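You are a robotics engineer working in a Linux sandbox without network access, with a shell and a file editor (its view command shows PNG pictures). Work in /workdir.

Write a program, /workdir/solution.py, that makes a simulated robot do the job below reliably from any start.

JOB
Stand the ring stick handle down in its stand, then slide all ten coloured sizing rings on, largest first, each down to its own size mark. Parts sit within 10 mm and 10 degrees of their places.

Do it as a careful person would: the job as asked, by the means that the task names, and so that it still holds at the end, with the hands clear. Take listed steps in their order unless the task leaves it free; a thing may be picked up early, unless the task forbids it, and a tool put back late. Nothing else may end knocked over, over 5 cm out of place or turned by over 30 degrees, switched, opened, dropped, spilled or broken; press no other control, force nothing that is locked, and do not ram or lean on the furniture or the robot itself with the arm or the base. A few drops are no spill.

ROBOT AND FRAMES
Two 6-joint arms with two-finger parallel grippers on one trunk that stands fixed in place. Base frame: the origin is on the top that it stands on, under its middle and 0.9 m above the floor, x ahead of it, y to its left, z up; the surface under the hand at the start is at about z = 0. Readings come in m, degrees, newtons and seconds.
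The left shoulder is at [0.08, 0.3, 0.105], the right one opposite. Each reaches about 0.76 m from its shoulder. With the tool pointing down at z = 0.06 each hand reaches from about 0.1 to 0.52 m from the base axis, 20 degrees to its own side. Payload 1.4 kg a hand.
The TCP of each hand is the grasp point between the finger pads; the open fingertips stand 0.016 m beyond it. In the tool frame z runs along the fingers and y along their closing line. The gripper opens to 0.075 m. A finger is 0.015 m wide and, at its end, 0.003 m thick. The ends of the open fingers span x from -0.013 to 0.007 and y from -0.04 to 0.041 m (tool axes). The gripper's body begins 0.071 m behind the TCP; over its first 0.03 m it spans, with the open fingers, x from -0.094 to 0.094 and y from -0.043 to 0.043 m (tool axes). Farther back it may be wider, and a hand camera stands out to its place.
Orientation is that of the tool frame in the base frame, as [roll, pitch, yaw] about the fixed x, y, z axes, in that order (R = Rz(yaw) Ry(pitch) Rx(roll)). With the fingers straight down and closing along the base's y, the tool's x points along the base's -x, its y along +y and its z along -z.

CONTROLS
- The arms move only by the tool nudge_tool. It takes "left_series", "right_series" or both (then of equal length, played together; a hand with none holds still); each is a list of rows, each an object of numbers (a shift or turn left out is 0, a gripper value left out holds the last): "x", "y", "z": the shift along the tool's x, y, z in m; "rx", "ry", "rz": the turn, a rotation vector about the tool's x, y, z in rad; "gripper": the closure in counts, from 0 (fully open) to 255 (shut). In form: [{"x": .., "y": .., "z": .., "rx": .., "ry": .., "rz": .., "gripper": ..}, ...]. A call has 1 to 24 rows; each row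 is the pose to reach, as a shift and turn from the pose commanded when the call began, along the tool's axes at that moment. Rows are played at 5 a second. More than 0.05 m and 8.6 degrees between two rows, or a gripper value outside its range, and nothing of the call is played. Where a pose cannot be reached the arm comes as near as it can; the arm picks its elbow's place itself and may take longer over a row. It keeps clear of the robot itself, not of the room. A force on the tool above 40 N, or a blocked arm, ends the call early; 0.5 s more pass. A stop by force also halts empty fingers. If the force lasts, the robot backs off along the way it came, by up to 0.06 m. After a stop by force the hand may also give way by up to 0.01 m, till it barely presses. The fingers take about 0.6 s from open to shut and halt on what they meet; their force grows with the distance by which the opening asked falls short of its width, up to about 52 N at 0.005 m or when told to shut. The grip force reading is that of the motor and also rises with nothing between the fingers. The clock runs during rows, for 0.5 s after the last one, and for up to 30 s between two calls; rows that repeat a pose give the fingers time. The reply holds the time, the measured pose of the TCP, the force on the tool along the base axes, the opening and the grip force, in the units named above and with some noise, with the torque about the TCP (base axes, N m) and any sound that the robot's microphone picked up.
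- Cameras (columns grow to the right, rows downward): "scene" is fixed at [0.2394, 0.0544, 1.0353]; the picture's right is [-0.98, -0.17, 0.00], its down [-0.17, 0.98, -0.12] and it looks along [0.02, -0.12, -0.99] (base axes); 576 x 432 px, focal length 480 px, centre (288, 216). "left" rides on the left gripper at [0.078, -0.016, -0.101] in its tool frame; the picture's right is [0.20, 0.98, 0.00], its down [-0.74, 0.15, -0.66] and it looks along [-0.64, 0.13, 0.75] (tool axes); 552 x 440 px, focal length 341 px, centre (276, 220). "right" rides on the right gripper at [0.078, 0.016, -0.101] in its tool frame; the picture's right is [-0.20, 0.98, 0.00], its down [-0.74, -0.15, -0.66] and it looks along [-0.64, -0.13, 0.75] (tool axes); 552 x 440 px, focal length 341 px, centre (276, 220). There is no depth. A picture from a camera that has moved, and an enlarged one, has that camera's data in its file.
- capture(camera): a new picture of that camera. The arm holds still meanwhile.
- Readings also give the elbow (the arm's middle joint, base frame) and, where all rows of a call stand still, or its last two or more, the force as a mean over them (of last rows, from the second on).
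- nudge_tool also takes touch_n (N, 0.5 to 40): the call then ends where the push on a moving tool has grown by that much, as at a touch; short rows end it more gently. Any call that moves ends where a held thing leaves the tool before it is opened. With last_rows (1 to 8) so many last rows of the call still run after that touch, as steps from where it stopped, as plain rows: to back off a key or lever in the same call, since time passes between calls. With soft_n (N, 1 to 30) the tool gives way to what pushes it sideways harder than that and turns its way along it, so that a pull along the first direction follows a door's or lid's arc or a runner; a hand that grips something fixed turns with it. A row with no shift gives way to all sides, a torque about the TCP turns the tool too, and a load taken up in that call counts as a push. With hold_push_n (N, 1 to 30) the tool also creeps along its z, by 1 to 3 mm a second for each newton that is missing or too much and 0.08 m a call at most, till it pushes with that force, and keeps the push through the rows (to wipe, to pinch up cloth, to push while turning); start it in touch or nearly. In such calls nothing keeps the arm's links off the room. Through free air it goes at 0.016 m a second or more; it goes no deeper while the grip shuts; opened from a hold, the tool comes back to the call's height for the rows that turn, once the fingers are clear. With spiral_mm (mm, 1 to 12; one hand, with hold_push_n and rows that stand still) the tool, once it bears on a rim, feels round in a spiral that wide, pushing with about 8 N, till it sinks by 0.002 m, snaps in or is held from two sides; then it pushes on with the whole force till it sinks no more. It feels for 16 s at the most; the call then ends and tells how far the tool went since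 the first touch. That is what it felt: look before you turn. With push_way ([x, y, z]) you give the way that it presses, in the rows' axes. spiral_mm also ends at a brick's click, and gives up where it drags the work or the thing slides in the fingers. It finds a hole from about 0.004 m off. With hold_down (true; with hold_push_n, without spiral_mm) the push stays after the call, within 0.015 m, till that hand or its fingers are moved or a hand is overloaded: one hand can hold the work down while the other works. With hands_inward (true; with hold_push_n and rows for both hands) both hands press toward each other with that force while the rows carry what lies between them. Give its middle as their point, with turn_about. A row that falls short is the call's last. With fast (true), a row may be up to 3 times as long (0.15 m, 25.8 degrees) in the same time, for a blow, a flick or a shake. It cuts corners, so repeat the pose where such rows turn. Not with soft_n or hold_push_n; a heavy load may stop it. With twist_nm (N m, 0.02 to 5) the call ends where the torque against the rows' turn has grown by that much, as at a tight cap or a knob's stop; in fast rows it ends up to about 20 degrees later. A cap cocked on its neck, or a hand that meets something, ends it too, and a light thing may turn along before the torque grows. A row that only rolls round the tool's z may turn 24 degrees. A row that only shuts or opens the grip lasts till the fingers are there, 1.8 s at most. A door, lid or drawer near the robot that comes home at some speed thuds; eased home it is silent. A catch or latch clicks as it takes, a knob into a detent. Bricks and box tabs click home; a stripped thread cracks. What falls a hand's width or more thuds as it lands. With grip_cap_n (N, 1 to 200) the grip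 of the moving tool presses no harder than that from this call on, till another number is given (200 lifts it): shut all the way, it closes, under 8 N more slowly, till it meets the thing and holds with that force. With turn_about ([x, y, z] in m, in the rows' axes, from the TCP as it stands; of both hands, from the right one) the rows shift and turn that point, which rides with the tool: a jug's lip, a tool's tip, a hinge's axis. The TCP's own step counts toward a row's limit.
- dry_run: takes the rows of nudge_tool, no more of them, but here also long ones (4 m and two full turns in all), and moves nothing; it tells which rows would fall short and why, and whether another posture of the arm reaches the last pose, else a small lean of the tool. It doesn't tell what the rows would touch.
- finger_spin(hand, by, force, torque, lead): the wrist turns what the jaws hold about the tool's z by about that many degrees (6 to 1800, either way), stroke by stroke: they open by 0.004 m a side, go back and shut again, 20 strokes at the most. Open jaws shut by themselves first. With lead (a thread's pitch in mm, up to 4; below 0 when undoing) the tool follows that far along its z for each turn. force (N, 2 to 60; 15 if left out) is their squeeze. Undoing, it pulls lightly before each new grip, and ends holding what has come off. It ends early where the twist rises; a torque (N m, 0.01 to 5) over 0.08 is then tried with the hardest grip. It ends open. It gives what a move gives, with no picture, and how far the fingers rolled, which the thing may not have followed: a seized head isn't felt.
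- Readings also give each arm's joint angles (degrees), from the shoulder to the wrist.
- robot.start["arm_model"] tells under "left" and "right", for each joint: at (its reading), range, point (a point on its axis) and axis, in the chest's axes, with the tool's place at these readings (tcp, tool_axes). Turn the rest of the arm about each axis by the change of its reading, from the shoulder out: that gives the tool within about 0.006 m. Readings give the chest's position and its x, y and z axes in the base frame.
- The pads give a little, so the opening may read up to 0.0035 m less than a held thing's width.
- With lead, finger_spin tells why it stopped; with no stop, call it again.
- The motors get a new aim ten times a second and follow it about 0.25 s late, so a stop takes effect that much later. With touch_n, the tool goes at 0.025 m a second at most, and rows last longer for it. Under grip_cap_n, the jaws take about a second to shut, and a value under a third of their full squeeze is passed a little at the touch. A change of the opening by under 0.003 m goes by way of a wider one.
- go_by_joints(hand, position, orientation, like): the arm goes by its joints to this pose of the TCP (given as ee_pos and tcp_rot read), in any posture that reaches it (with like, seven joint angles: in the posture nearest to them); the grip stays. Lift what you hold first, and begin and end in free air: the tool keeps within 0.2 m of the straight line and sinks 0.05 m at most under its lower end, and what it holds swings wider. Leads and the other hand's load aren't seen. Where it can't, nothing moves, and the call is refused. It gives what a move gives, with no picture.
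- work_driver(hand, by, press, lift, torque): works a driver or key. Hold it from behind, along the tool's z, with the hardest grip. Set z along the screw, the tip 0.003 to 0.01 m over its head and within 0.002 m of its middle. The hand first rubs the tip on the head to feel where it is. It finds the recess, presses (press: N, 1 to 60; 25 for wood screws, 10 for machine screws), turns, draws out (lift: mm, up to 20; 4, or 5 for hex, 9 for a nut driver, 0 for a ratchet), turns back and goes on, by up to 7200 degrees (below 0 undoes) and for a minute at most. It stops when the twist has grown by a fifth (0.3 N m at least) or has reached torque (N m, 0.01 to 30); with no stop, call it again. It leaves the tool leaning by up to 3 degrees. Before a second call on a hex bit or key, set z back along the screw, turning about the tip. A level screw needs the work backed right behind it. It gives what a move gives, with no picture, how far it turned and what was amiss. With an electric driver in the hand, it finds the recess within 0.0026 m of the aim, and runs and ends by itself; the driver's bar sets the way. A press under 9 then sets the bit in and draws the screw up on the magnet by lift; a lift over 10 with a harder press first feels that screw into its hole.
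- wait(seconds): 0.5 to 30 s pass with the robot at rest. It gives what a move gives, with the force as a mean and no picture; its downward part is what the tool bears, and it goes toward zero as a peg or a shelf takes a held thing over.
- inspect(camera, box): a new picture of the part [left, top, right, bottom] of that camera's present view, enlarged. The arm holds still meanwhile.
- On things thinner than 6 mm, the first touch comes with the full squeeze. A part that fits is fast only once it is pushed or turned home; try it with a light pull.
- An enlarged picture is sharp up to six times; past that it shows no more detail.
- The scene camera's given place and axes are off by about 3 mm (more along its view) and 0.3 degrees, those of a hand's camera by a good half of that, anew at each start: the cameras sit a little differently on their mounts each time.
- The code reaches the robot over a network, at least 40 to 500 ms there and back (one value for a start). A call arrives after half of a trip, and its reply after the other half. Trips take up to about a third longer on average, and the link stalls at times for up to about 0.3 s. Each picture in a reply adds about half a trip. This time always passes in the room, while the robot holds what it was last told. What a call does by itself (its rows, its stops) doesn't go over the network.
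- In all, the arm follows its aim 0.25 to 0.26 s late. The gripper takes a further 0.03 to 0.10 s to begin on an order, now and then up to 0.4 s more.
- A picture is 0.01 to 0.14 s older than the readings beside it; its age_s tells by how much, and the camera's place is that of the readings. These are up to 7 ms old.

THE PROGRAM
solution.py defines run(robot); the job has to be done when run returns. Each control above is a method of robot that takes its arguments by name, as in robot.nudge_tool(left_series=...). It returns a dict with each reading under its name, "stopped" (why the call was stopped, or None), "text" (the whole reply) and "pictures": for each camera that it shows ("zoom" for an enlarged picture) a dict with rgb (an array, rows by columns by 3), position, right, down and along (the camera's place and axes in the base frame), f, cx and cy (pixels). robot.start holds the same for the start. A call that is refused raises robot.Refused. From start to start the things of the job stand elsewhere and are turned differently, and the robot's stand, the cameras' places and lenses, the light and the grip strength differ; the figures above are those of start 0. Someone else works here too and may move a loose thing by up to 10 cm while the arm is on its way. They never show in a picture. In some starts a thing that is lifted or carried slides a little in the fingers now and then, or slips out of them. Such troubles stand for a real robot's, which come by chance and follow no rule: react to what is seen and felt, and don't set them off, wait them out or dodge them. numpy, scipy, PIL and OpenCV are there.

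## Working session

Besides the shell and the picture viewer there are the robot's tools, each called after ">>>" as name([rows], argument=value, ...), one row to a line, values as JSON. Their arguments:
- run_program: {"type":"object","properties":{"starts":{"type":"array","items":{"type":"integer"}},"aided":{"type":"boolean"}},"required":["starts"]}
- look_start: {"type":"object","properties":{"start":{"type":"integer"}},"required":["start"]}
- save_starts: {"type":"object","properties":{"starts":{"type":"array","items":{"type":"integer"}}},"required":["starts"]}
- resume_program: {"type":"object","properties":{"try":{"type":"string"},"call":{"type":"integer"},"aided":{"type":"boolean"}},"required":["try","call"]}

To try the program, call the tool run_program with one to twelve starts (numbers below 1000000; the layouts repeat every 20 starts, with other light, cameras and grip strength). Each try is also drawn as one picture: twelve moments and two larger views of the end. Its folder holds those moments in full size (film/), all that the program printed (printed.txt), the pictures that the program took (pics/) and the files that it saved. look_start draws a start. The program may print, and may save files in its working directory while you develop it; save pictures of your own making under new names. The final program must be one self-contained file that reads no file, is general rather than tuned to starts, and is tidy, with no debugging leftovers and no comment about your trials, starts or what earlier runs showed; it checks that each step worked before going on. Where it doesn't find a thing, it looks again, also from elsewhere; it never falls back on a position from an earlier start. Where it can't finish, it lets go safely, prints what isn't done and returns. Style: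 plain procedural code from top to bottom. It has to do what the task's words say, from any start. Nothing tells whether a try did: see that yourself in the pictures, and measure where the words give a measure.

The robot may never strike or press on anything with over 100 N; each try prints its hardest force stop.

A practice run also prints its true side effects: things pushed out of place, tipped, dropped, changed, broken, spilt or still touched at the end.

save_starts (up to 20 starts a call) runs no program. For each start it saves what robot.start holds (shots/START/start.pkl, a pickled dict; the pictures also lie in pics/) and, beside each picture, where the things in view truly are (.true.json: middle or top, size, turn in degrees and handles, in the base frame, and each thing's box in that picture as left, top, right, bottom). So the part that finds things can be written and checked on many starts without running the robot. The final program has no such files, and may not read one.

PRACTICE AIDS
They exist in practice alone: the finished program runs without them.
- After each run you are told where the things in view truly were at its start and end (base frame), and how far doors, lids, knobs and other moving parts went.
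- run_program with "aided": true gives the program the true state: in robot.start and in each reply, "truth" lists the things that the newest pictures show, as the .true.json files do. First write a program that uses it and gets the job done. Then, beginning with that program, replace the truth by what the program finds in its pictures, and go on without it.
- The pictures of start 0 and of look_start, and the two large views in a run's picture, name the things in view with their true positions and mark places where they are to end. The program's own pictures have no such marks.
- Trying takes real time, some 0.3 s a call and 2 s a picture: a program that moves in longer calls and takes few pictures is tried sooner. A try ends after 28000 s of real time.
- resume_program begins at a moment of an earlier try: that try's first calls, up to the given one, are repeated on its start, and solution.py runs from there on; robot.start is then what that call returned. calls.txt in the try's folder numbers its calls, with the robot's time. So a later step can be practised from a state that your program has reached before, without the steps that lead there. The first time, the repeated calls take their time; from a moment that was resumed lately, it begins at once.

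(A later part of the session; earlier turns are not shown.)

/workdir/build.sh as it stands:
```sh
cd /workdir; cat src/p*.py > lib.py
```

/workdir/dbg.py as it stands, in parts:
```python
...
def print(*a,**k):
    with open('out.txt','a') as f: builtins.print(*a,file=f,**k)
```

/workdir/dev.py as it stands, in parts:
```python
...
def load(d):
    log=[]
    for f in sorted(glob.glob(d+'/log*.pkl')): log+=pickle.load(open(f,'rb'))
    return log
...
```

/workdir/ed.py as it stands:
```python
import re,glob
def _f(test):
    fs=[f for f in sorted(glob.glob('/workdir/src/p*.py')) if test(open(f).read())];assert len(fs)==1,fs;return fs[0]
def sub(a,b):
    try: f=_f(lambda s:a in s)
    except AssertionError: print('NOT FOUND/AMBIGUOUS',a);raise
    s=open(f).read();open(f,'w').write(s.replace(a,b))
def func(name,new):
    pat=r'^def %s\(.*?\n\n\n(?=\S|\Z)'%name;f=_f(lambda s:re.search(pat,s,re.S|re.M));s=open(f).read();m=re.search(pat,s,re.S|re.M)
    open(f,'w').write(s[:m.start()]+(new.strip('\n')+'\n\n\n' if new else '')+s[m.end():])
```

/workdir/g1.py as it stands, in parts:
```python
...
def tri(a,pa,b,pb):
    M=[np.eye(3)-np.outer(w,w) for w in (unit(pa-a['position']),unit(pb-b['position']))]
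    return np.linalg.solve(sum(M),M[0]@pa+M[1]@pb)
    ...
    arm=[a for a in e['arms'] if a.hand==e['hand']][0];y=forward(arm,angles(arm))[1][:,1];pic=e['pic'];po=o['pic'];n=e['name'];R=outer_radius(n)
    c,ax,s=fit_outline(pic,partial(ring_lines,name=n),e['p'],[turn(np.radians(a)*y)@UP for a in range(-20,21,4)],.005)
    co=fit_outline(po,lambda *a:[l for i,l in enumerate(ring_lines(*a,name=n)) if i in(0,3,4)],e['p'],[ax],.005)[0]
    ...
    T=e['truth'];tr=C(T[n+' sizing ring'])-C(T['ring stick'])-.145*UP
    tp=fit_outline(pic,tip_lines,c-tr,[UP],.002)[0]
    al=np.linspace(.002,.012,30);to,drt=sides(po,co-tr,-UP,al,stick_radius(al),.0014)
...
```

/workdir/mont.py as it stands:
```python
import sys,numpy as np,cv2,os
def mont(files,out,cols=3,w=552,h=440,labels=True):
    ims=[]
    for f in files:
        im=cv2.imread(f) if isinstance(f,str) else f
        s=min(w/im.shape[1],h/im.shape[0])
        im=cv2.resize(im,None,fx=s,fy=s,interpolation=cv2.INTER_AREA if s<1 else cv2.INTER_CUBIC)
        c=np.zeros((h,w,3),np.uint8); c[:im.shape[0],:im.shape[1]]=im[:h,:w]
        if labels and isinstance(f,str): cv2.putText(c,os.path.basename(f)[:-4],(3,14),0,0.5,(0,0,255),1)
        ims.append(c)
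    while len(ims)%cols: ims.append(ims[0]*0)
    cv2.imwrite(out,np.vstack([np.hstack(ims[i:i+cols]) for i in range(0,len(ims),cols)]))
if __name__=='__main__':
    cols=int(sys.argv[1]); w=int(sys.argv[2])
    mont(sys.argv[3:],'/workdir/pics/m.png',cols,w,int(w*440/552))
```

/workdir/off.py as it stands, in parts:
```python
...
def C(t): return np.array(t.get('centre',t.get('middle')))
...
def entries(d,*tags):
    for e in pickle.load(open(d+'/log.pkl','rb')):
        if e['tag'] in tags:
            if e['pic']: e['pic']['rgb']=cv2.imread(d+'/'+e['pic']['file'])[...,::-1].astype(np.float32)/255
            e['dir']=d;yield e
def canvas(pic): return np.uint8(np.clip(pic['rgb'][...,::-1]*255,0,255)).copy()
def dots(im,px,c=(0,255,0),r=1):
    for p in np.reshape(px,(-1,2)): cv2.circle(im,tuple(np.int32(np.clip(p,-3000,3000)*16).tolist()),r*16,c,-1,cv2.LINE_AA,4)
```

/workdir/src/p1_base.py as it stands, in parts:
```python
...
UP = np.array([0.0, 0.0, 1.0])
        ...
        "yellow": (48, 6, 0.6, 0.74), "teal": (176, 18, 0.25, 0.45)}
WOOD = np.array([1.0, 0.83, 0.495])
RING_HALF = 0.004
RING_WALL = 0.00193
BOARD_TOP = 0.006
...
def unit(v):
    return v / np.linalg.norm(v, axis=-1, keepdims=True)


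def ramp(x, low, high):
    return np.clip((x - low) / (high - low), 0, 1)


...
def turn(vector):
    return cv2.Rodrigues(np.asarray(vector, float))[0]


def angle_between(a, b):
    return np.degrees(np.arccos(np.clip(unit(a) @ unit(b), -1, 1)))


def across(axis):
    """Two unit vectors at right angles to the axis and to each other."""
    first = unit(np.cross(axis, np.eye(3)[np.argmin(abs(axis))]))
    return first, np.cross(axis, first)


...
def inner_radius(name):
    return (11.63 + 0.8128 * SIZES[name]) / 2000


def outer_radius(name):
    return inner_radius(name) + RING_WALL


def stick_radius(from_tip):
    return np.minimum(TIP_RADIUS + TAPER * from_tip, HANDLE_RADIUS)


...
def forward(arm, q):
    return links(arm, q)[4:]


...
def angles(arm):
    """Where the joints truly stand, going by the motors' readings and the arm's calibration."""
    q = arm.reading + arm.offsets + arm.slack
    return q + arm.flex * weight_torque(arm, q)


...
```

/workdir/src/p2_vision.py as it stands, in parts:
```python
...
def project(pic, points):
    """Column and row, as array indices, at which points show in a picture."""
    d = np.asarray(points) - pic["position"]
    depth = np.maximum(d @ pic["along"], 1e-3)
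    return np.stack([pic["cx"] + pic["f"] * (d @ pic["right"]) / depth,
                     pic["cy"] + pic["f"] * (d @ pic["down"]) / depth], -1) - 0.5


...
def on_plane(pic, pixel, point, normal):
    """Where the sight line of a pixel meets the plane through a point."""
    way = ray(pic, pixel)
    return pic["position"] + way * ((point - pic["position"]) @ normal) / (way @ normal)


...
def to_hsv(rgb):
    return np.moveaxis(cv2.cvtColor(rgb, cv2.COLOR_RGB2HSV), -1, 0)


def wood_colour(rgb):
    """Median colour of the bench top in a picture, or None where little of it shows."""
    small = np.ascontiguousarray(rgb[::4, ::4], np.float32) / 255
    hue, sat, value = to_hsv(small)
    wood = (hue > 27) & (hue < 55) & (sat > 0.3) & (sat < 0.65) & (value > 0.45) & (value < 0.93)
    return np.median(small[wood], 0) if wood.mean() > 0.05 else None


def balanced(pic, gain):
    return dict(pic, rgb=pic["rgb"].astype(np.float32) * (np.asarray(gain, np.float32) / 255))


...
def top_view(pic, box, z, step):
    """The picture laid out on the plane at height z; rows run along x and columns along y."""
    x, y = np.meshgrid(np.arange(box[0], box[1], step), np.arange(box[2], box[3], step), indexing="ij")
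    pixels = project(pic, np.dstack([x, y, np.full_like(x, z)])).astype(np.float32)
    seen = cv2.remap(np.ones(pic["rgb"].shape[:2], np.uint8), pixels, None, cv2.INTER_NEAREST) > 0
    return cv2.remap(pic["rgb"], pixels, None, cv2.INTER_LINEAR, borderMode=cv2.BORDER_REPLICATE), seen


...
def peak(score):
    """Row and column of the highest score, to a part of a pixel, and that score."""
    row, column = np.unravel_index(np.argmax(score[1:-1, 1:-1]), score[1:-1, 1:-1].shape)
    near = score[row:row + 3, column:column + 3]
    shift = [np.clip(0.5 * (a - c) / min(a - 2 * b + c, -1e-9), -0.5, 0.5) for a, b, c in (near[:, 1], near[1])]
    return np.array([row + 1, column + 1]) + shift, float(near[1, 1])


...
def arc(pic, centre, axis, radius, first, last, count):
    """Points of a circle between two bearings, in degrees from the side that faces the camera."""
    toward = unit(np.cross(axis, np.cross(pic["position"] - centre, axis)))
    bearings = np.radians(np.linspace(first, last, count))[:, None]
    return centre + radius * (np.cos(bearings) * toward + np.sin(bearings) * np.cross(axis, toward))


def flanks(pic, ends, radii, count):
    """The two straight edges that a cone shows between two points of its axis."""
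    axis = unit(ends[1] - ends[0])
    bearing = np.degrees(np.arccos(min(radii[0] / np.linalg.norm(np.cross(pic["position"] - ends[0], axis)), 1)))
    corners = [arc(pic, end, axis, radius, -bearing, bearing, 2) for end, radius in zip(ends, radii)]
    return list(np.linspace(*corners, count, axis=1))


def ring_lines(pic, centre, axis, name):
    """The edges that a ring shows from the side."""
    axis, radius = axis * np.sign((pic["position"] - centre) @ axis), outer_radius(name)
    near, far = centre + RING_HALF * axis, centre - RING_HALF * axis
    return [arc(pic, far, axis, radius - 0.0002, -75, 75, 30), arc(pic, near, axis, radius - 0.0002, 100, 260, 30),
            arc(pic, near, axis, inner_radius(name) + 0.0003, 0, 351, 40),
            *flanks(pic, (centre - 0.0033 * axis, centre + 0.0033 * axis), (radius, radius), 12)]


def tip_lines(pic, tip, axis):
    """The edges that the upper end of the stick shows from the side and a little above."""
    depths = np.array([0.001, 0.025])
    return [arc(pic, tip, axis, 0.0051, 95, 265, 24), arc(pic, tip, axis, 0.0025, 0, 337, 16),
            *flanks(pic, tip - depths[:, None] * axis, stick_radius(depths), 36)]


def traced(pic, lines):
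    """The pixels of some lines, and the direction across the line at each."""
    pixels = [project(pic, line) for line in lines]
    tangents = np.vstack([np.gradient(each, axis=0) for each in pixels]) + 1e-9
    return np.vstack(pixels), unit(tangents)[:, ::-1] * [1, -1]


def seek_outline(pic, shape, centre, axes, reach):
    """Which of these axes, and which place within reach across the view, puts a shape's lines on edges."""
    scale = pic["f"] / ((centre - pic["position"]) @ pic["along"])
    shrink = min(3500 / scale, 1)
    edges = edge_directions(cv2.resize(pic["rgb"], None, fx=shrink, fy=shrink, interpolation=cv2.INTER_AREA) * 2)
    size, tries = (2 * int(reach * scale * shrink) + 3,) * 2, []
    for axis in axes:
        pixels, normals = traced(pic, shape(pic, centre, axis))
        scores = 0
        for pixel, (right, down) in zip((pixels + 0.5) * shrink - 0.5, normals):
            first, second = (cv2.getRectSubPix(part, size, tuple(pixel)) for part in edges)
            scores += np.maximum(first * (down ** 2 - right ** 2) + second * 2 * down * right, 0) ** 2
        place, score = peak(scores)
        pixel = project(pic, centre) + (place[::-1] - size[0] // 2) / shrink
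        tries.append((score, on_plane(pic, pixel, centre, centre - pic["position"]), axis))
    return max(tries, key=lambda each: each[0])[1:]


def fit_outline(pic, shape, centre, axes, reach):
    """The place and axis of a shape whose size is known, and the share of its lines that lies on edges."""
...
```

View /workdir/pics/m.png

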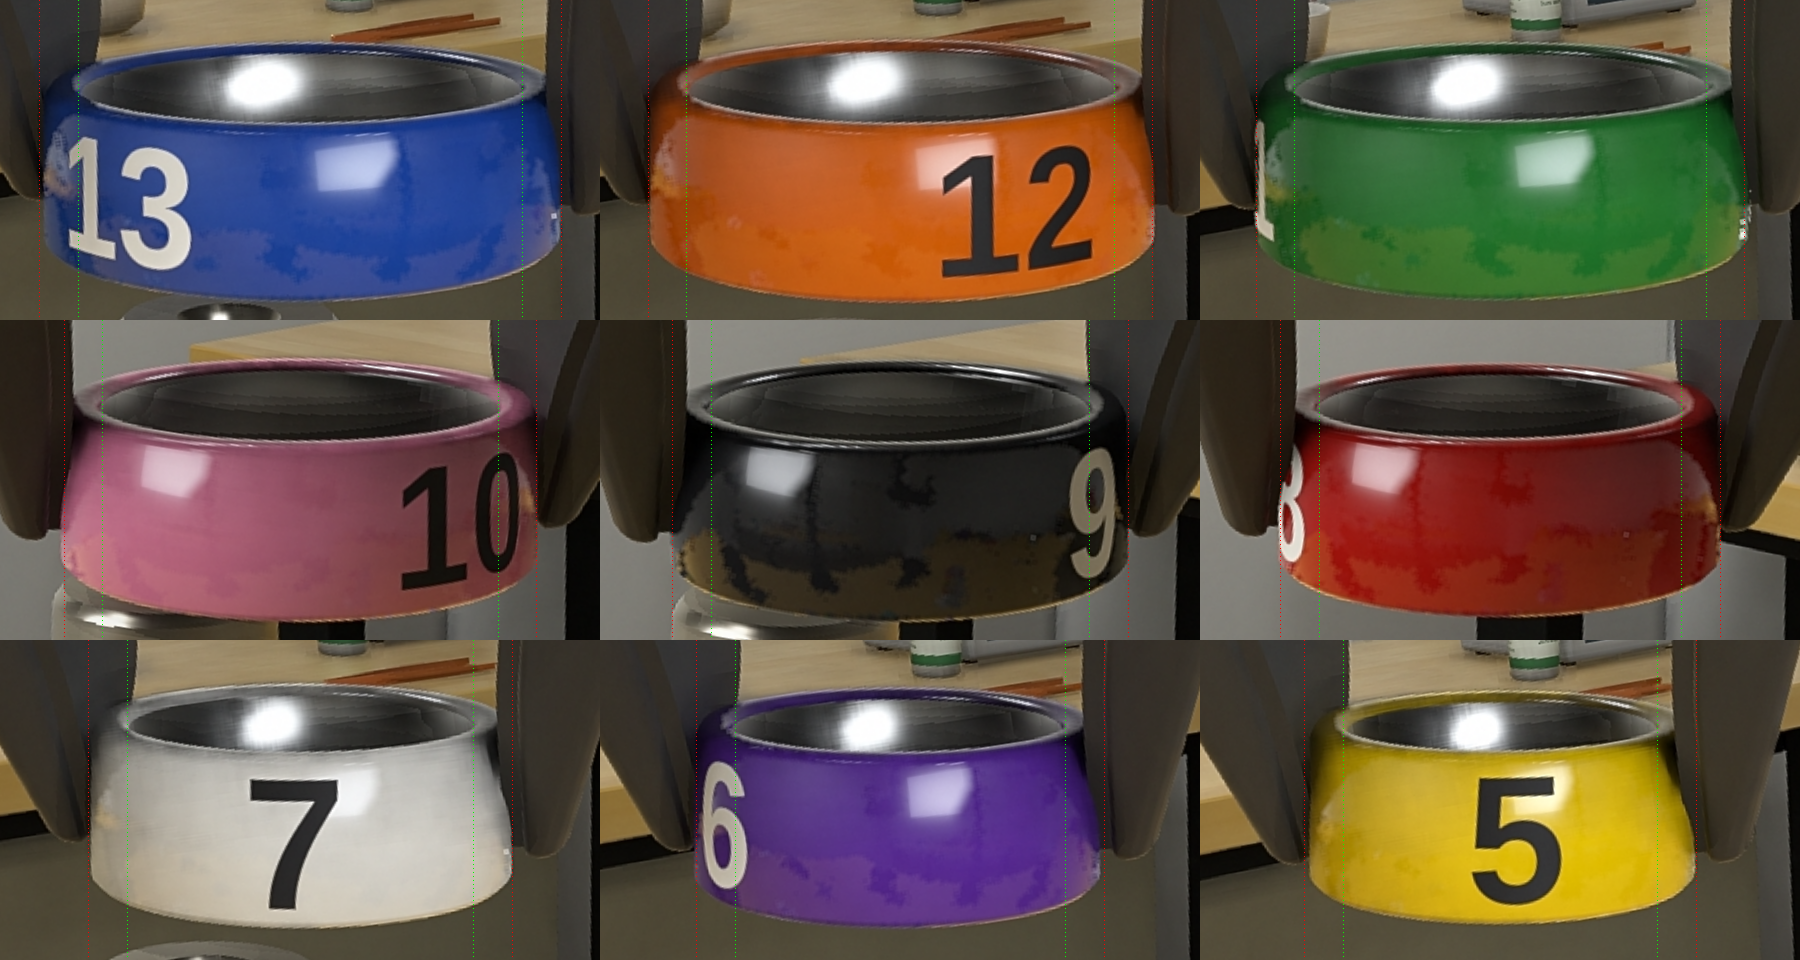

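```bash
cd /workdir; python3 - <<'E'
from ed import *
sub("RING_WALL = 0.00193","RING_WALL = 0.0018")
func('ring_lines','''def ring_lines(pic, centre, axis, name):
    """The edges that a ring shows from the side: both flanks, the far rim, the near rim and the bore."""
    axis, radius = axis * np.sign((pic["position"] - centre) @ axis), outer_radius(name)
    near, far = centre + RING_HALF * axis, centre - RING_HALF * axis
    return [*flanks(pic, (centre - 0.0035 * axis, centre + 0.0035 * axis), (radius, radius), 24),
            arc(pic, far, axis, radius - 0.0002, -80, 80, 48), arc(pic, near, axis, radius - 0.0003, 110, 250, 40),
            arc(pic, near, axis, inner_radius(name) + 0.0001, 0, 355, 64)]
''')
func('tip_lines','''def tip_lines(pic, tip, axis):
    """The edges that the stick's upper end shows from the side and a little above: flanks, rim and centre hole."""
    depths = np.array([0.001, 0.018])
    return [*flanks(pic, tip - depths[:, None] * axis, stick_radius(depths), 48),
            arc(pic, tip, axis, 0.0051, 95, 265, 32), arc(pic, tip, axis, 0.0025, 0, 349, 32)]
''')
func('seek_outline','''def sharp_detail(rgb):
    """The picture without its grain and without soft shading, such as the gloss on steel."""
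    soft = cv2.GaussianBlur(rgb, (0, 0), 2.5)
    return (cv2.GaussianBlur(rgb, (0, 0), 0.8) - soft) / (soft.mean(2, keepdims=True) + 0.15)


def seek_outline(pic, shape, centre, axes, reach):
    """Which of these axes, and which place within reach across the view, puts a shape's lines on edges."""
    scale = pic["f"] / ((centre - pic["position"]) @ pic["along"])
    shrink = min(4500 / scale, 1)
    detail = sharp_detail(cv2.resize(pic["rgb"], None, fx=shrink, fy=shrink, interpolation=cv2.INTER_AREA))
    size, tries = (2 * int(reach * scale * shrink) + 3,) * 2, []
    for axis in axes:
        pixels, normals = traced(pic, shape(pic, centre, axis))
        steps = [cv2.getRectSubPix(detail, size, tuple(pixel + normal)) - cv2.getRectSubPix(detail, size, tuple(pixel - normal))
                 for pixel, normal in zip((pixels + 0.5) * shrink - 0.5, normals)]
        contrast = np.linalg.norm(np.reshape(steps, (-1, STRETCH, *size, 3)).mean(1), axis=-1)
        place, score = peak(np.mean(contrast / (contrast + 0.04), 0))
        pixel = project(pic, centre) + (place[::-1] - size[0] // 2) / shrink
        tries.append((score, on_plane(pic, pixel, centre, centre - pic["position"]), axis))
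    return max(tries, key=lambda each: each[0])[1:]
''')
func('fit_outline','''def fit_outline(pic, shape, centre, axes, reach, lean=0.05):
    """The place and axis of a shape whose size is known, and the share of its lines that lies on edges."""
    centre, axis = seek_outline(pic, shape, centre, axes, reach)
    scale = pic["f"] / ((centre - pic["position"]) @ pic["along"])
    detail, leans = sharp_detail(pic["rgb"]), lean * np.array(across(axis))

    def placed(unknowns):
        return centre + 0.004 * unknowns[:3], unit(axis + unknowns[3:] @ leans)

    def misfit(unknowns, found, normals, weights):
        off = np.sum((project(pic, np.vstack(shape(pic, *placed(unknowns)))) - found) * normals, 1) * weights
        return np.concatenate([np.sign(off) * np.sqrt(np.log1p(off ** 2)), unknowns])

    unknowns = np.zeros(5)
    for span in np.maximum(np.array([0.0008, 0.0006, 0.0005, 0.0005]) * scale, 4):
        pixels, normals = traced(pic, shape(pic, *placed(unknowns)))
        steps = np.arange(-span, span, 0.25)
        shades = cv2.remap(detail, np.float32(pixels[:, None] + steps[:, None] * normals[:, None]), None, cv2.INTER_CUBIC)
        shades = shades.reshape(-1, STRETCH, len(steps), 3).mean(1)
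        contrast, steps = np.linalg.norm(shades[:, 8:] - shades[:, :-8], axis=2), steps[4:-4]
        nearest = np.repeat(steps[np.argmax(contrast * (1 - 0.7 * (steps / span) ** 2), 1)], STRETCH)
        sure = np.repeat(ramp(contrast.max(1), 0.008, 0.035), STRETCH)
        unknowns = least_squares(misfit, unknowns, args=(pixels + nearest[:, None] * normals, normals, 5 * sure / span),
                                 max_nfev=8).x
    return *placed(unknowns), np.mean(sure * (abs(nearest) < span / 4))
''')
sub("WOOD = np.array([1.0, 0.83, 0.495])\n","# So many points of an outline are judged together as one stretch of edge.\nSTRETCH = 8\n")
E
grep -n "WOOD" src/*.py; sh build.sh; cat > g2.py <<'E'
from g1 import *
ims=[]
E=list(entries('runs/017_start3','over_o','over'))
for e,o in zip(E[::2],E[1::2]):
    arm=[a for a in e['arms'] if a.hand==e['hand']][0];y=forward(arm,angles(arm))[1][:,1];pic,po=e['pic'],o['pic'];t=time.time()
    sh=partial(ring_lines,name=e['name']);so=lambda *a:sh(*a)[:3]
    c,ax,s=fit_outline(pic,sh,e['p'],[turn(np.radians(a)*y)@UP for a in range(-21,22,3)],.005)
    tp,tax,ts=fit_outline(pic,tip_lines,e['tip'],[UP],.009,.01)
    co,axo,so_=fit_outline(po,so,c,[ax],.006,.01)
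    to,taxo,tso=fit_outline(po,tip_lines,tp+co-c,[UP],.003,.01);t=time.time()-t
    for p,S,a,b in((pic,sh,(c,ax),(tp,tax)),(po,so,(co,axo),(to,taxo))):
        im=canvas(p);dots(im,project(p,np.vstack(S(p,*a)))[::2]);dots(im,project(p,np.vstack(tip_lines(p,*b)))[::2],(0,0,255));ims.append(im)
    c2=tri(pic,c,po,co);t2=tri(pic,tp,po,to);w=unit(c-pic['position'])
    T=e['truth'];tr=C(T[e['name']+' sizing ring'])-C(T['ring stick'])-.145*UP
    print('%-7s'%e['name'],'own',(c-tp)*1e3,'tri',(c2-t2)*1e3,'true',tr*1e3,'depth err %.2f (%.2f %.2f)'%((c-tp-c2+t2)@w*1e3,(c-c2)@w*1e3,(tp-t2)@w*1e3),np.round([s,ts,so_,tso,angle_between(ax,UP),angle_between(tax,UP),t],2))
mont.mont([ims[i] for i in (0,1,3,5,6,7,8,9,13,15,16,17)],'pics/m.png',4,480,383)
print('hover')
for e in entries('runs/017_start3','hover','down'):
    pic=e['pic'];c,ax,s=fit_outline(pic,partial(ring_lines,name=e['name']),e['ring'],[UP],.01);w=unit(c-pic['position'])
    if e['tag']=='hover': off=e['off']
    tr=C(e['truth'][e['name']+' sizing ring'])+off
    print('%-7s'%e['name'],e['tag'],(c-tr)*1e3,(e['ring']-tr)*1e3,np.round([(c-tr)@w*1e3,s,angle_between(ax,UP),fit_outline(pic,partial(ring_lines,name=e['name']),e['ring']+.018*UP,[UP],.006)[2]],2))
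E
OMP_NUM_THREADS=1 python3 g2.py
```

```text
blue    own [-0.477 -4.434  7.255] tri [-0.471 -4.472  6.025] true [ 0. -5.  8.] depth err -0.29 (1.09 1.37) [0.8  0.75 1.   0.85 1.16 0.69 0.43]
orange  own [-0.341 -4.218  7.047] tri [ 0.037 -4.405  7.828] true [ 0. -4.  9.] depth err -0.24 (0.45 0.69) [0.8  0.68 0.92 0.71 0.33 0.38 0.43]
green   own [ 1.682 -7.702  8.408] tri [-0.106 -6.087  8.709] true [ 0. -7. 10.] depth err 2.42 (1.22 -1.21) [0.84 0.83 0.75 0.8  0.7  0.29 0.42]
pink    own [ 4.208 -5.439  8.001] tri [ 2.446 -7.327  7.556] true [ 2. -8.  7.] depth err 2.41 (-0.29 -2.70) [0.64 0.65 1.   0.82 1.19 1.49 0.41]
black   own [ 5.541 -2.742  6.883] tri [ 6.68  -1.193  5.387] true [ 2. -5.  7.] depth err -2.19 (2.86 5.05) [0.76 0.75 1.   0.54 1.66 1.12 0.4 ]
red     own [ 3.466 -2.52  10.19 ] tri [ 1.338 -4.776 11.039] true [ 1. -4. 12.] depth err 3.21 (1.44 -1.77) [0.68 0.8  1.   0.85 0.62 0.11 0.38]
white   own [ 1.48  -7.019  7.255] tri [ 0.037 -5.665  7.936] true [ 0. -6.  8.] depth err 2.08 (2.34 0.26) [0.88 0.89 1.   0.8  0.53 0.71 0.42]
purple  own [ 2.516 -7.439  8.603] tri [ 0.513 -5.594  9.543] true [ 1. -5. 10.] depth err 2.85 (2.91 0.06) [0.76 0.85 1.   0.6  0.7  0.3  0.42]
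yellow  own [ 0.222 -5.393  7.422] tri [-1.049 -4.397  6.951] true [ 1. -6. 10.] depth err 1.48 (1.15 -0.33) [ 0.8   0.55  0.5   0.54 10.32  1.99  0.45]
hover
blue    hover [0.81  2.943 1.692] [0.864 1.248 0.   ] [-0.5   0.64  1.15  0.34]
blue    down [0.845 2.447 1.599] [0.864 1.248 0.   ] [-0.22  0.72  0.81  0.52]
orange  hover [ 1.045  2.046 -0.487] [ 0.147 -1.147  0.   ] [0.17 0.64 1.45 0.16]
orange  down [-0.684 -1.3   -0.684] [ 0.147 -1.147  0.   ] [0.2  0.64 0.47 0.72]
green   hover [1.396 2.072 0.85 ] [0.006 0.989 0.   ] [-0.04  0.8   0.82  0.26]
green   down [0.069 1.211 0.805] [0.006 0.989 0.   ] [-0.72  0.72  0.81  0.58]
pink    hover [-2.029 -2.821  0.883] [-2.008 -0.517  0.   ] [1.09 0.74 0.32 0.31]
pink    down [-3.837 -1.53   1.723] [-4.008  0.483  0.   ] [-1.15  0.72  0.76  0.46]
black   hover [ 3.564 -0.69  -1.076] [ 0.112 -0.408  0.   ] [3.04 0.72 0.27 0.17]
black   down [ 2.24   2.164 -1.192] [ 0.112 -0.408  0.   ] [3.21 0.68 1.27 0.61]
red     hover [-0.067 -2.676  1.274] [-2.042 -1.849  0.   ] [-0.08  0.84  0.86  0.37]
red     down [ 1.466 -2.286  1.218] [-2.042 -1.849  0.   ] [1.44 0.76 0.89 0.57]
white   hover [-0.127  1.938  0.461] [-0.569  0.195  0.   ] [-1.68  0.84  0.45  0.12]
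white   down [0.044 1.499 0.345] [-0.569  0.195  0.   ] [-1.22  0.72  0.54  0.68]
purple  hover [ 2.295  1.235 -0.693] [ 0.298 -0.195  0.   ] [1.63 0.76 0.6  0.36]
purple  down [ 1.82   0.668 -0.356] [ 0.298 -0.195  0.   ] [1.34 0.84 0.62 0.75]
yellow  hover [0.077 1.577 0.181] [-1.323  0.746  0.   ] [-1.27  0.76  0.95  0.2 ]
yellow  down [-1.526  1.181  0.614] [-1.323  0.746  0.   ] [-1.87  0.72  0.54  0.58]
```

View /workdir/pics/m.png

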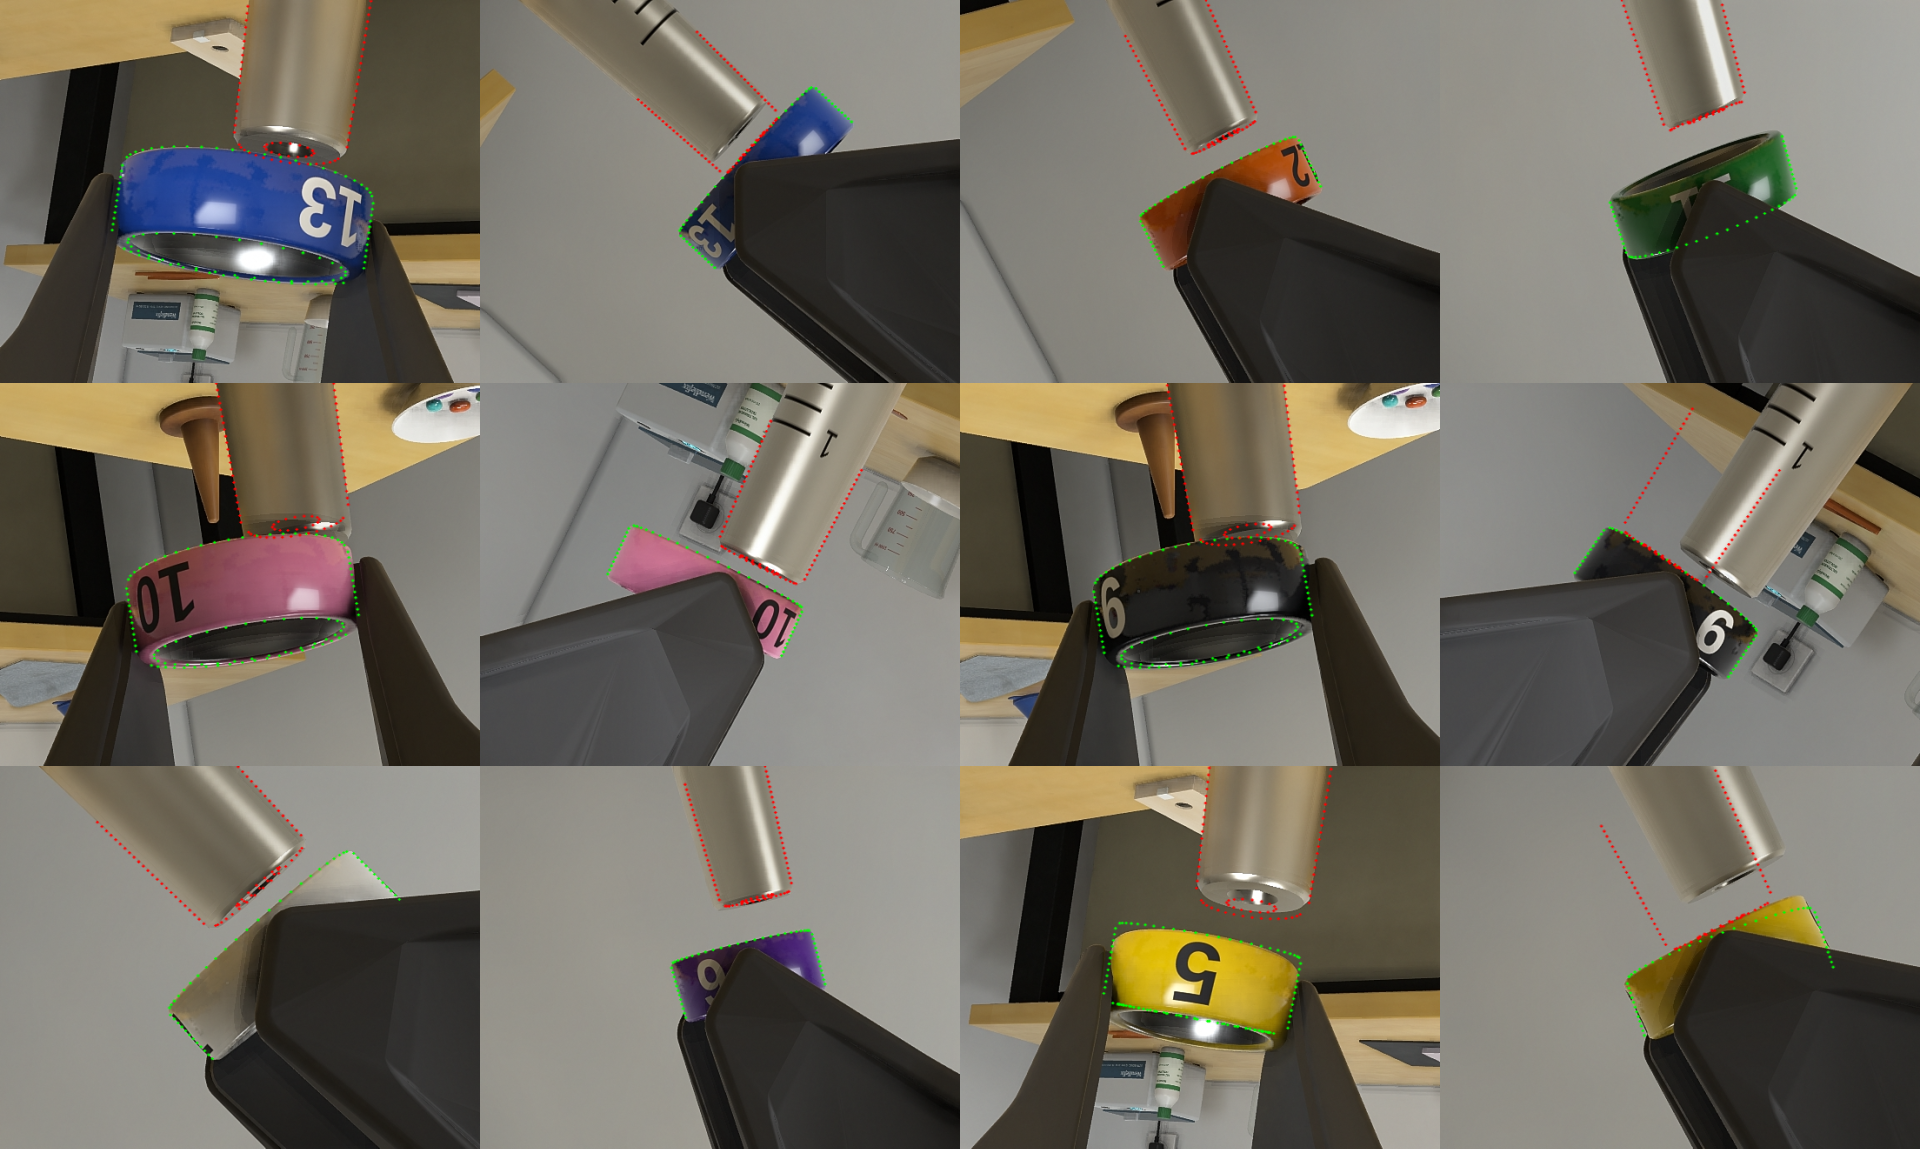

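```bash
cd /workdir; python3 - <<'E'
from ed import *
func('seek_outline','''def seek_outline(pic, shape, centre, axes, reach):
    """The place within reach across the view and the one of these axes that put a shape's lines on edges, and a score."""
    scale = pic["f"] / ((centre - pic["position"]) @ pic["along"])
    shrink = min(4000 / scale, 1)
    detail = sharp_detail(cv2.resize(pic["rgb"], None, fx=shrink, fy=shrink, interpolation=cv2.INTER_AREA))
    size, tries = (2 * int(reach * scale * shrink) + 9,) * 2, []
    for axis in axes:
        pixels, normals = traced(pic, shape(pic, centre, axis))
        crowd = np.exp(-np.minimum(np.square((pixels[:, None] - pixels) / (0.0005 * scale)).sum(2), 30)).sum(1)
        steps = [cv2.getRectSubPix(detail, size, tuple(pixel + normal)) - cv2.getRectSubPix(detail, size, tuple(pixel - normal))
                 for pixel, normal in zip((pixels + 0.5) * shrink - 0.5, normals)]
        contrasts = np.linalg.norm(np.reshape(steps, (-1, STRETCH, *size, 3)).mean(1), axis=-1)
        crests = [contrast / (cv2.dilate(contrast, np.ones((7, 7))) + 0.02) for contrast in contrasts]
        place, score = peak(np.average(crests, 0, (1 / crowd).reshape(-1, STRETCH).sum(1))[3:-3, 3:-3])
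        pixel = project(pic, centre) + (place[::-1] + 3 - size[0] // 2) / shrink
        tries.append((on_plane(pic, pixel, centre, centre - pic["position"]), axis, score))
    return max(tries, key=lambda each: each[2])
''')
sub("centre, axis = seek_outline(pic, shape, centre, axes, reach)","centre, axis, _ = seek_outline(pic, shape, centre, axes, reach)")
sub('''    return *placed(unknowns), np.mean(sure * (abs(nearest) < span / 4))''','''    centre, axis = placed(unknowns)
    return centre, axis, seek_outline(pic, shape, centre, [axis], 0)[2]''')
sub('''whose size is known, and the share of its lines that lies on edges."""''','''whose size is known, and a score."""''')
E
sh build.sh; sed -i 's/tp+co-c,\[UP\],.003/tp+co-c,[UP],.005/' g2.py; OMP_NUM_THREADS=1 python3 g2.py; ls o1 | head -3; ls o2 | head -3; cat dev.py | head -40
```

```text
blue    own [-0.432 -4.459  7.238] tri [-0.47  -4.462  6.039] true [ 0. -5.  8.] depth err -0.22 (1.01 1.23) [0.7  0.53 0.83 0.58 1.23 0.67 0.42]
orange  own [-0.037 -4.47   7.595] tri [ 0.079 -4.475  8.126] true [ 0. -4.  9.] depth err 0.02 (0.42 0.40) [0.74 0.58 0.76 0.53 0.36 1.02 0.44]
green   own [-0.457 -6.163  8.942] tri [-0.25  -6.313  8.706] true [ 0. -7. 10.] depth err -0.30 (-1.54 -1.25) [0.56 0.6  0.44 0.66 0.98 0.26 0.43]
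pink    own [ 3.763 -6.005  6.931] tri [ 2.381 -7.51   7.014] true [ 2. -8.  7.] depth err 2.01 (-0.14 -2.14) [0.72 0.64 0.74 0.57 1.17 0.9  0.42]
black   own [ 2.79  -4.226  6.222] tri [ 1.516 -5.579  6.791] true [ 2. -5.  7.] depth err 1.94 (0.44 -1.50) [0.52 0.62 0.87 0.7  1.04 0.31 0.42]
red     own [ 3.171 -2.527 10.2  ] tri [ 1.183 -4.689 11.306] true [ 1. -4. 12.] depth err 3.10 (1.33 -1.77) [0.66 0.61 0.84 0.61 0.19 0.05 0.41]
white   own [ 1.492 -7.037  7.261] tri [ 0.219 -6.046  6.503] true [ 0. -6.  8.] depth err 1.42 (2.39 0.97) [0.71 0.61 0.68 0.59 0.53 0.81 0.45]
purple  own [ 2.595 -7.514  8.597] tri [ 0.126 -5.302  9.483] true [ 1. -5. 10.] depth err 3.42 (2.97 -0.45) [0.65 0.59 0.81 0.54 0.67 0.28 0.43]
yellow  own [ 1.232 -6.321  8.506] tri [ 1.106 -6.012  9.213] true [ 1. -6. 10.] depth err 0.43 (2.06 1.63) [0.68 0.58 0.8  0.52 1.65 1.9  0.45]
hover
blue    hover [0.854 2.917 1.679] [0.864 1.248 0.   ] [-0.45  0.77  1.06  0.31]
blue    down [0.509 2.581 1.664] [0.864 1.248 0.   ] [-0.59  0.7   0.85  0.65]
orange  hover [ 1.064  2.036 -0.495] [ 0.147 -1.147  0.   ] [0.19 0.7  1.43 0.34]
orange  down [-0.845 -1.19  -0.631] [ 0.147 -1.147  0.   ] [-0.    0.74  0.49  0.5 ]
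green   hover [1.37  2.066 0.864] [0.006 0.989 0.   ] [-0.06  0.73  0.8   0.26]
green   down [0.034 1.231 0.782] [0.006 0.989 0.   ] [-0.75  0.64  1.01  0.41]
pink    hover [-2.108 -2.699  0.929] [-2.008 -0.517  0.   ] [0.94 0.72 0.31 0.31]
pink    down [-3.862 -1.498  1.73 ] [-4.008  0.483  0.   ] [-1.19  0.69  0.74  0.46]
black   hover [ 3.536 -0.698 -1.073] [ 0.112 -0.408  0.   ] [3.01 0.65 0.27 0.26]
black   down [ 1.819  1.858 -1.069] [ 0.112 -0.408  0.   ] [2.68 0.62 1.29 0.46]
red     hover [-0.072 -2.676  1.276] [-2.042 -1.849  0.   ] [-0.09  0.74  0.89  0.32]
red     down [ 1.463 -2.287  1.215] [-2.042 -1.849  0.   ] [1.44 0.65 0.89 0.45]
white   hover [-0.18   1.999  0.5  ] [-0.569  0.195  0.   ] [-1.77  0.66  0.42  0.21]
white   down [0.035 1.502 0.359] [-0.569  0.195  0.   ] [-1.23  0.63  0.42  0.46]
purple  hover [ 2.266  1.247 -0.667] [ 0.298 -0.195  0.   ] [1.59 0.75 0.56 0.31]
purple  down [ 1.763  0.693 -0.346] [ 0.298 -0.195  0.   ] [1.28 0.64 0.61 0.64]
yellow  hover [0.079 1.575 0.18 ] [-1.323  0.746  0.   ] [-1.27  0.73  0.9   0.26]
yellow  down [-1.554  1.247  0.627] [-1.323  0.746  0.   ] [-1.95  0.71  0.56  0.32]
o1
o2
import pickle,numpy as np,cv2,glob,json,os
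np.set_printoptions(precision=3,suppress=True,linewidth=170)
def load(d):
    log=[]
    for f in sorted(glob.glob(d+'/log*.pkl')): log+=pickle.load(open(f,'rb'))
    return log
def loadpic(f):
    p=json.load(open(f[:-4]+'.json'))
    p={k:(np.array(v) if isinstance(v,list) else v) for k,v in p.items()}
    p['rgb']=cv2.imread(f)[...,::-1].copy(); return p
def proj(pic,P):
    d=np.asarray(P)-pic['position'];z=d@pic['along'];return np.stack([pic['cx']+pic['f']*(d@pic['right'])/z,pic['cy']+pic['f']*(d@pic['down'])/z],-1)
NAMES='blue orange green pink black red white purple yellow teal'.split()
def truerings(log):
    out={}
    for r in log:
        for t in r.get('truth',[]):
            if 'sizing' in t['name']: out.setdefault(t['name'].split()[0],np.array(t['centre']))
    return out
def mos(d):
    import lib
    m=pickle.load(open(d+'/mosaic.pk','rb'));return lib.balanced(m,0.8*lib.WOOD/lib.wood_colour(m['rgb']))
```

View /workdir/pics/m.png

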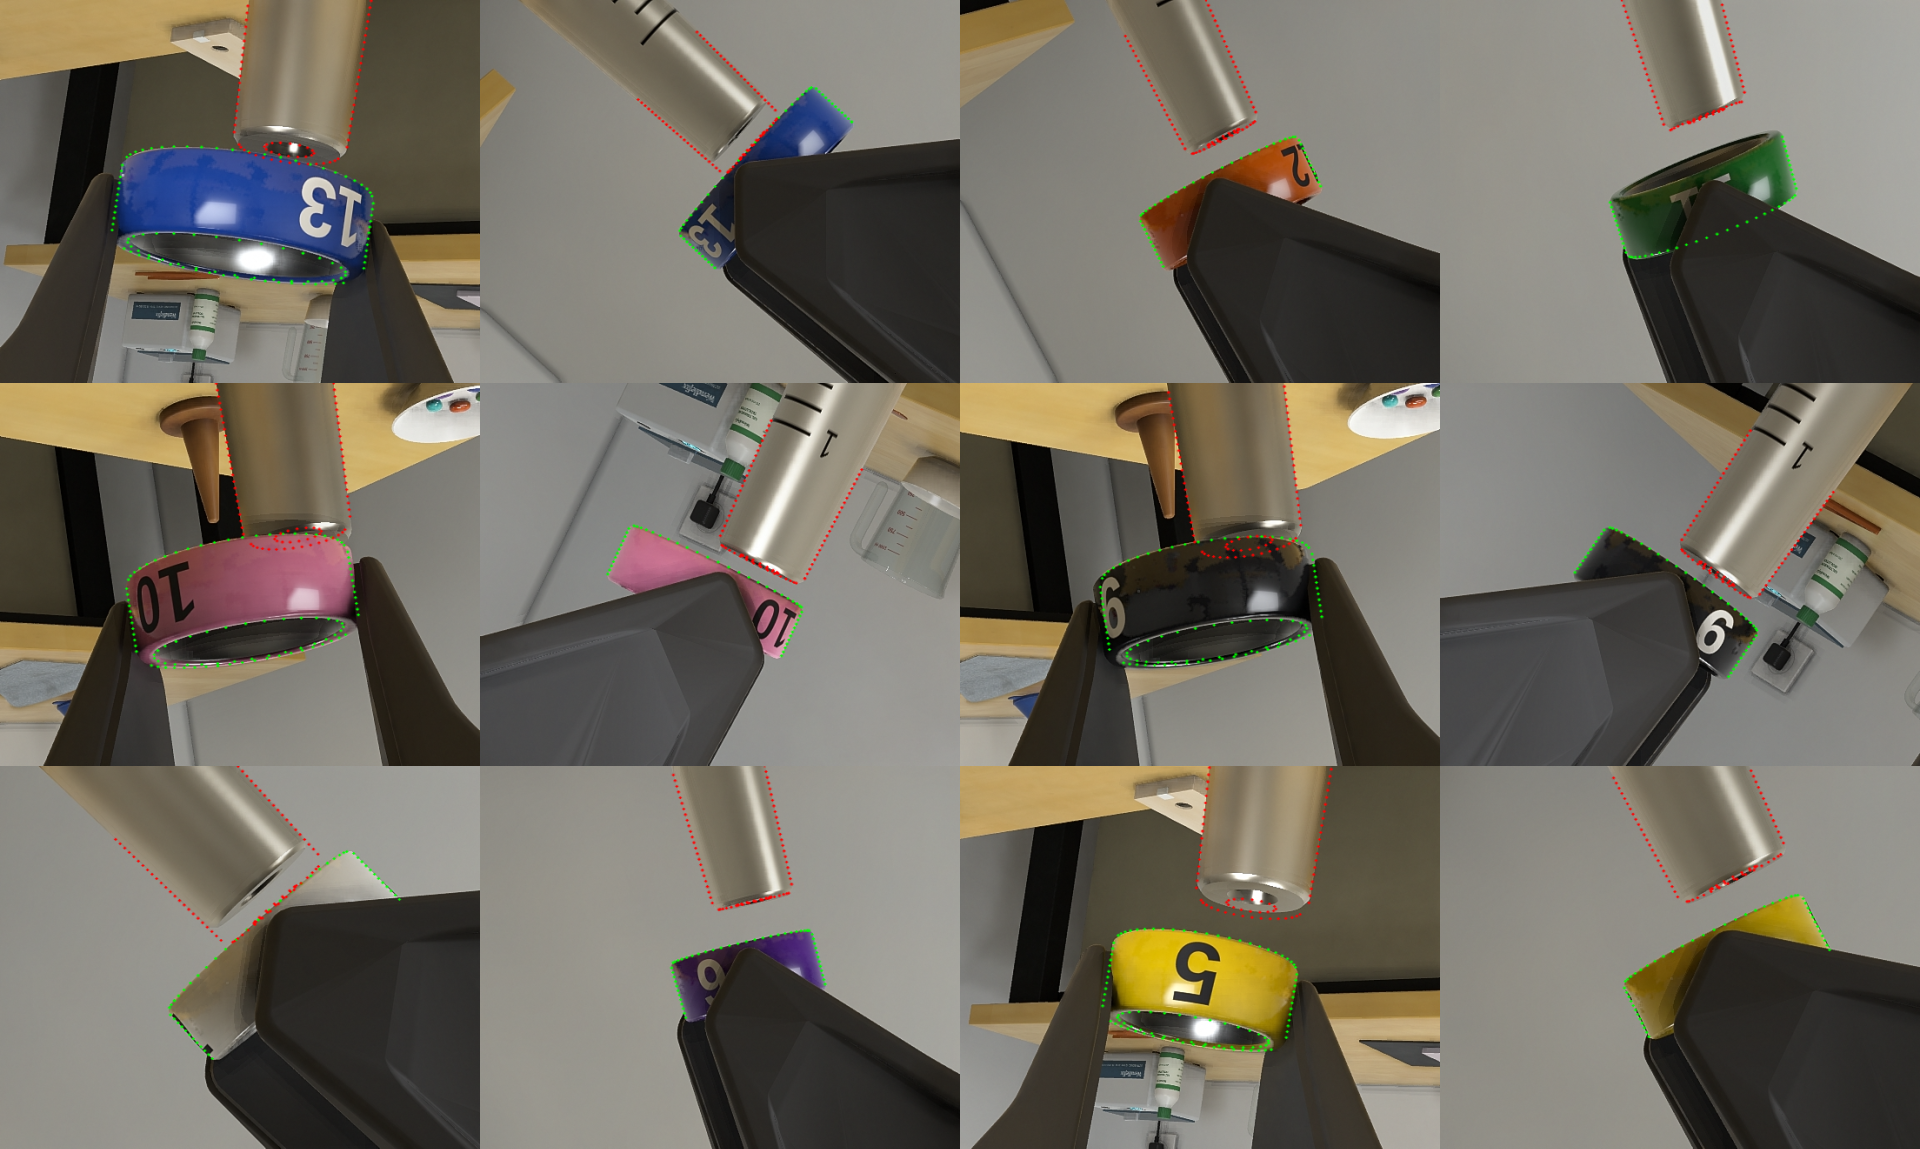

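```bash
cd /workdir; ls runs/*/mosaic.pk; cat > t.py <<'E'
from off import *
ims=[]
for f in sorted(glob.glob('runs/*/mosaic.pk'))[:12:2]:
    m=pickle.load(open(f,'rb'));pic=balanced(m,0.8/wood_colour(m['rgb'])[0])
    rgb,seen=top_view(pic,(0,.8,-.85,.85),.005,.002)
    hue,sat,val=to_hsv(cv2.blur(rgb,(2,2)));h0,s0,v0=to_hsv(wood_colour(pic['rgb']*255)[None,None])
    bare=(abs(hue-h0)<5)&(abs(sat-s0)<.1)&(val>.6*v0)&seen
    print(f,h0,s0,v0)
    im=canvas(dict(rgb=rgb));im2=im.copy();im2[~bare]=(255,0,255);ims+=[im,im2]
mont.mont(ims,'pics/m.png',4,500,235)
E
python3 t.py
```

```text
runs/005_start22/mosaic.pk
runs/005_start23/mosaic.pk
runs/005_start24/mosaic.pk
runs/005_start26/mosaic.pk
runs/005_start27/mosaic.pk
runs/005_start29/mosaic.pk
runs/005_start30/mosaic.pk
runs/005_start33/mosaic.pk
runs/005_start34/mosaic.pk
runs/005_start37/mosaic.pk
runs/005_start22/mosaic.pk [[38.614]] [[0.54]] [[0.787]]
runs/005_start24/mosaic.pk [[44.554]] [[0.465]] [[0.819]]
runs/005_start27/mosaic.pk [[40.851]] [[0.531]] [[0.796]]
runs/005_start30/mosaic.pk [[37.222]] [[0.529]] [[0.8]]
runs/005_start34/mosaic.pk [[40.421]] [[0.47]] [[0.796]]
```

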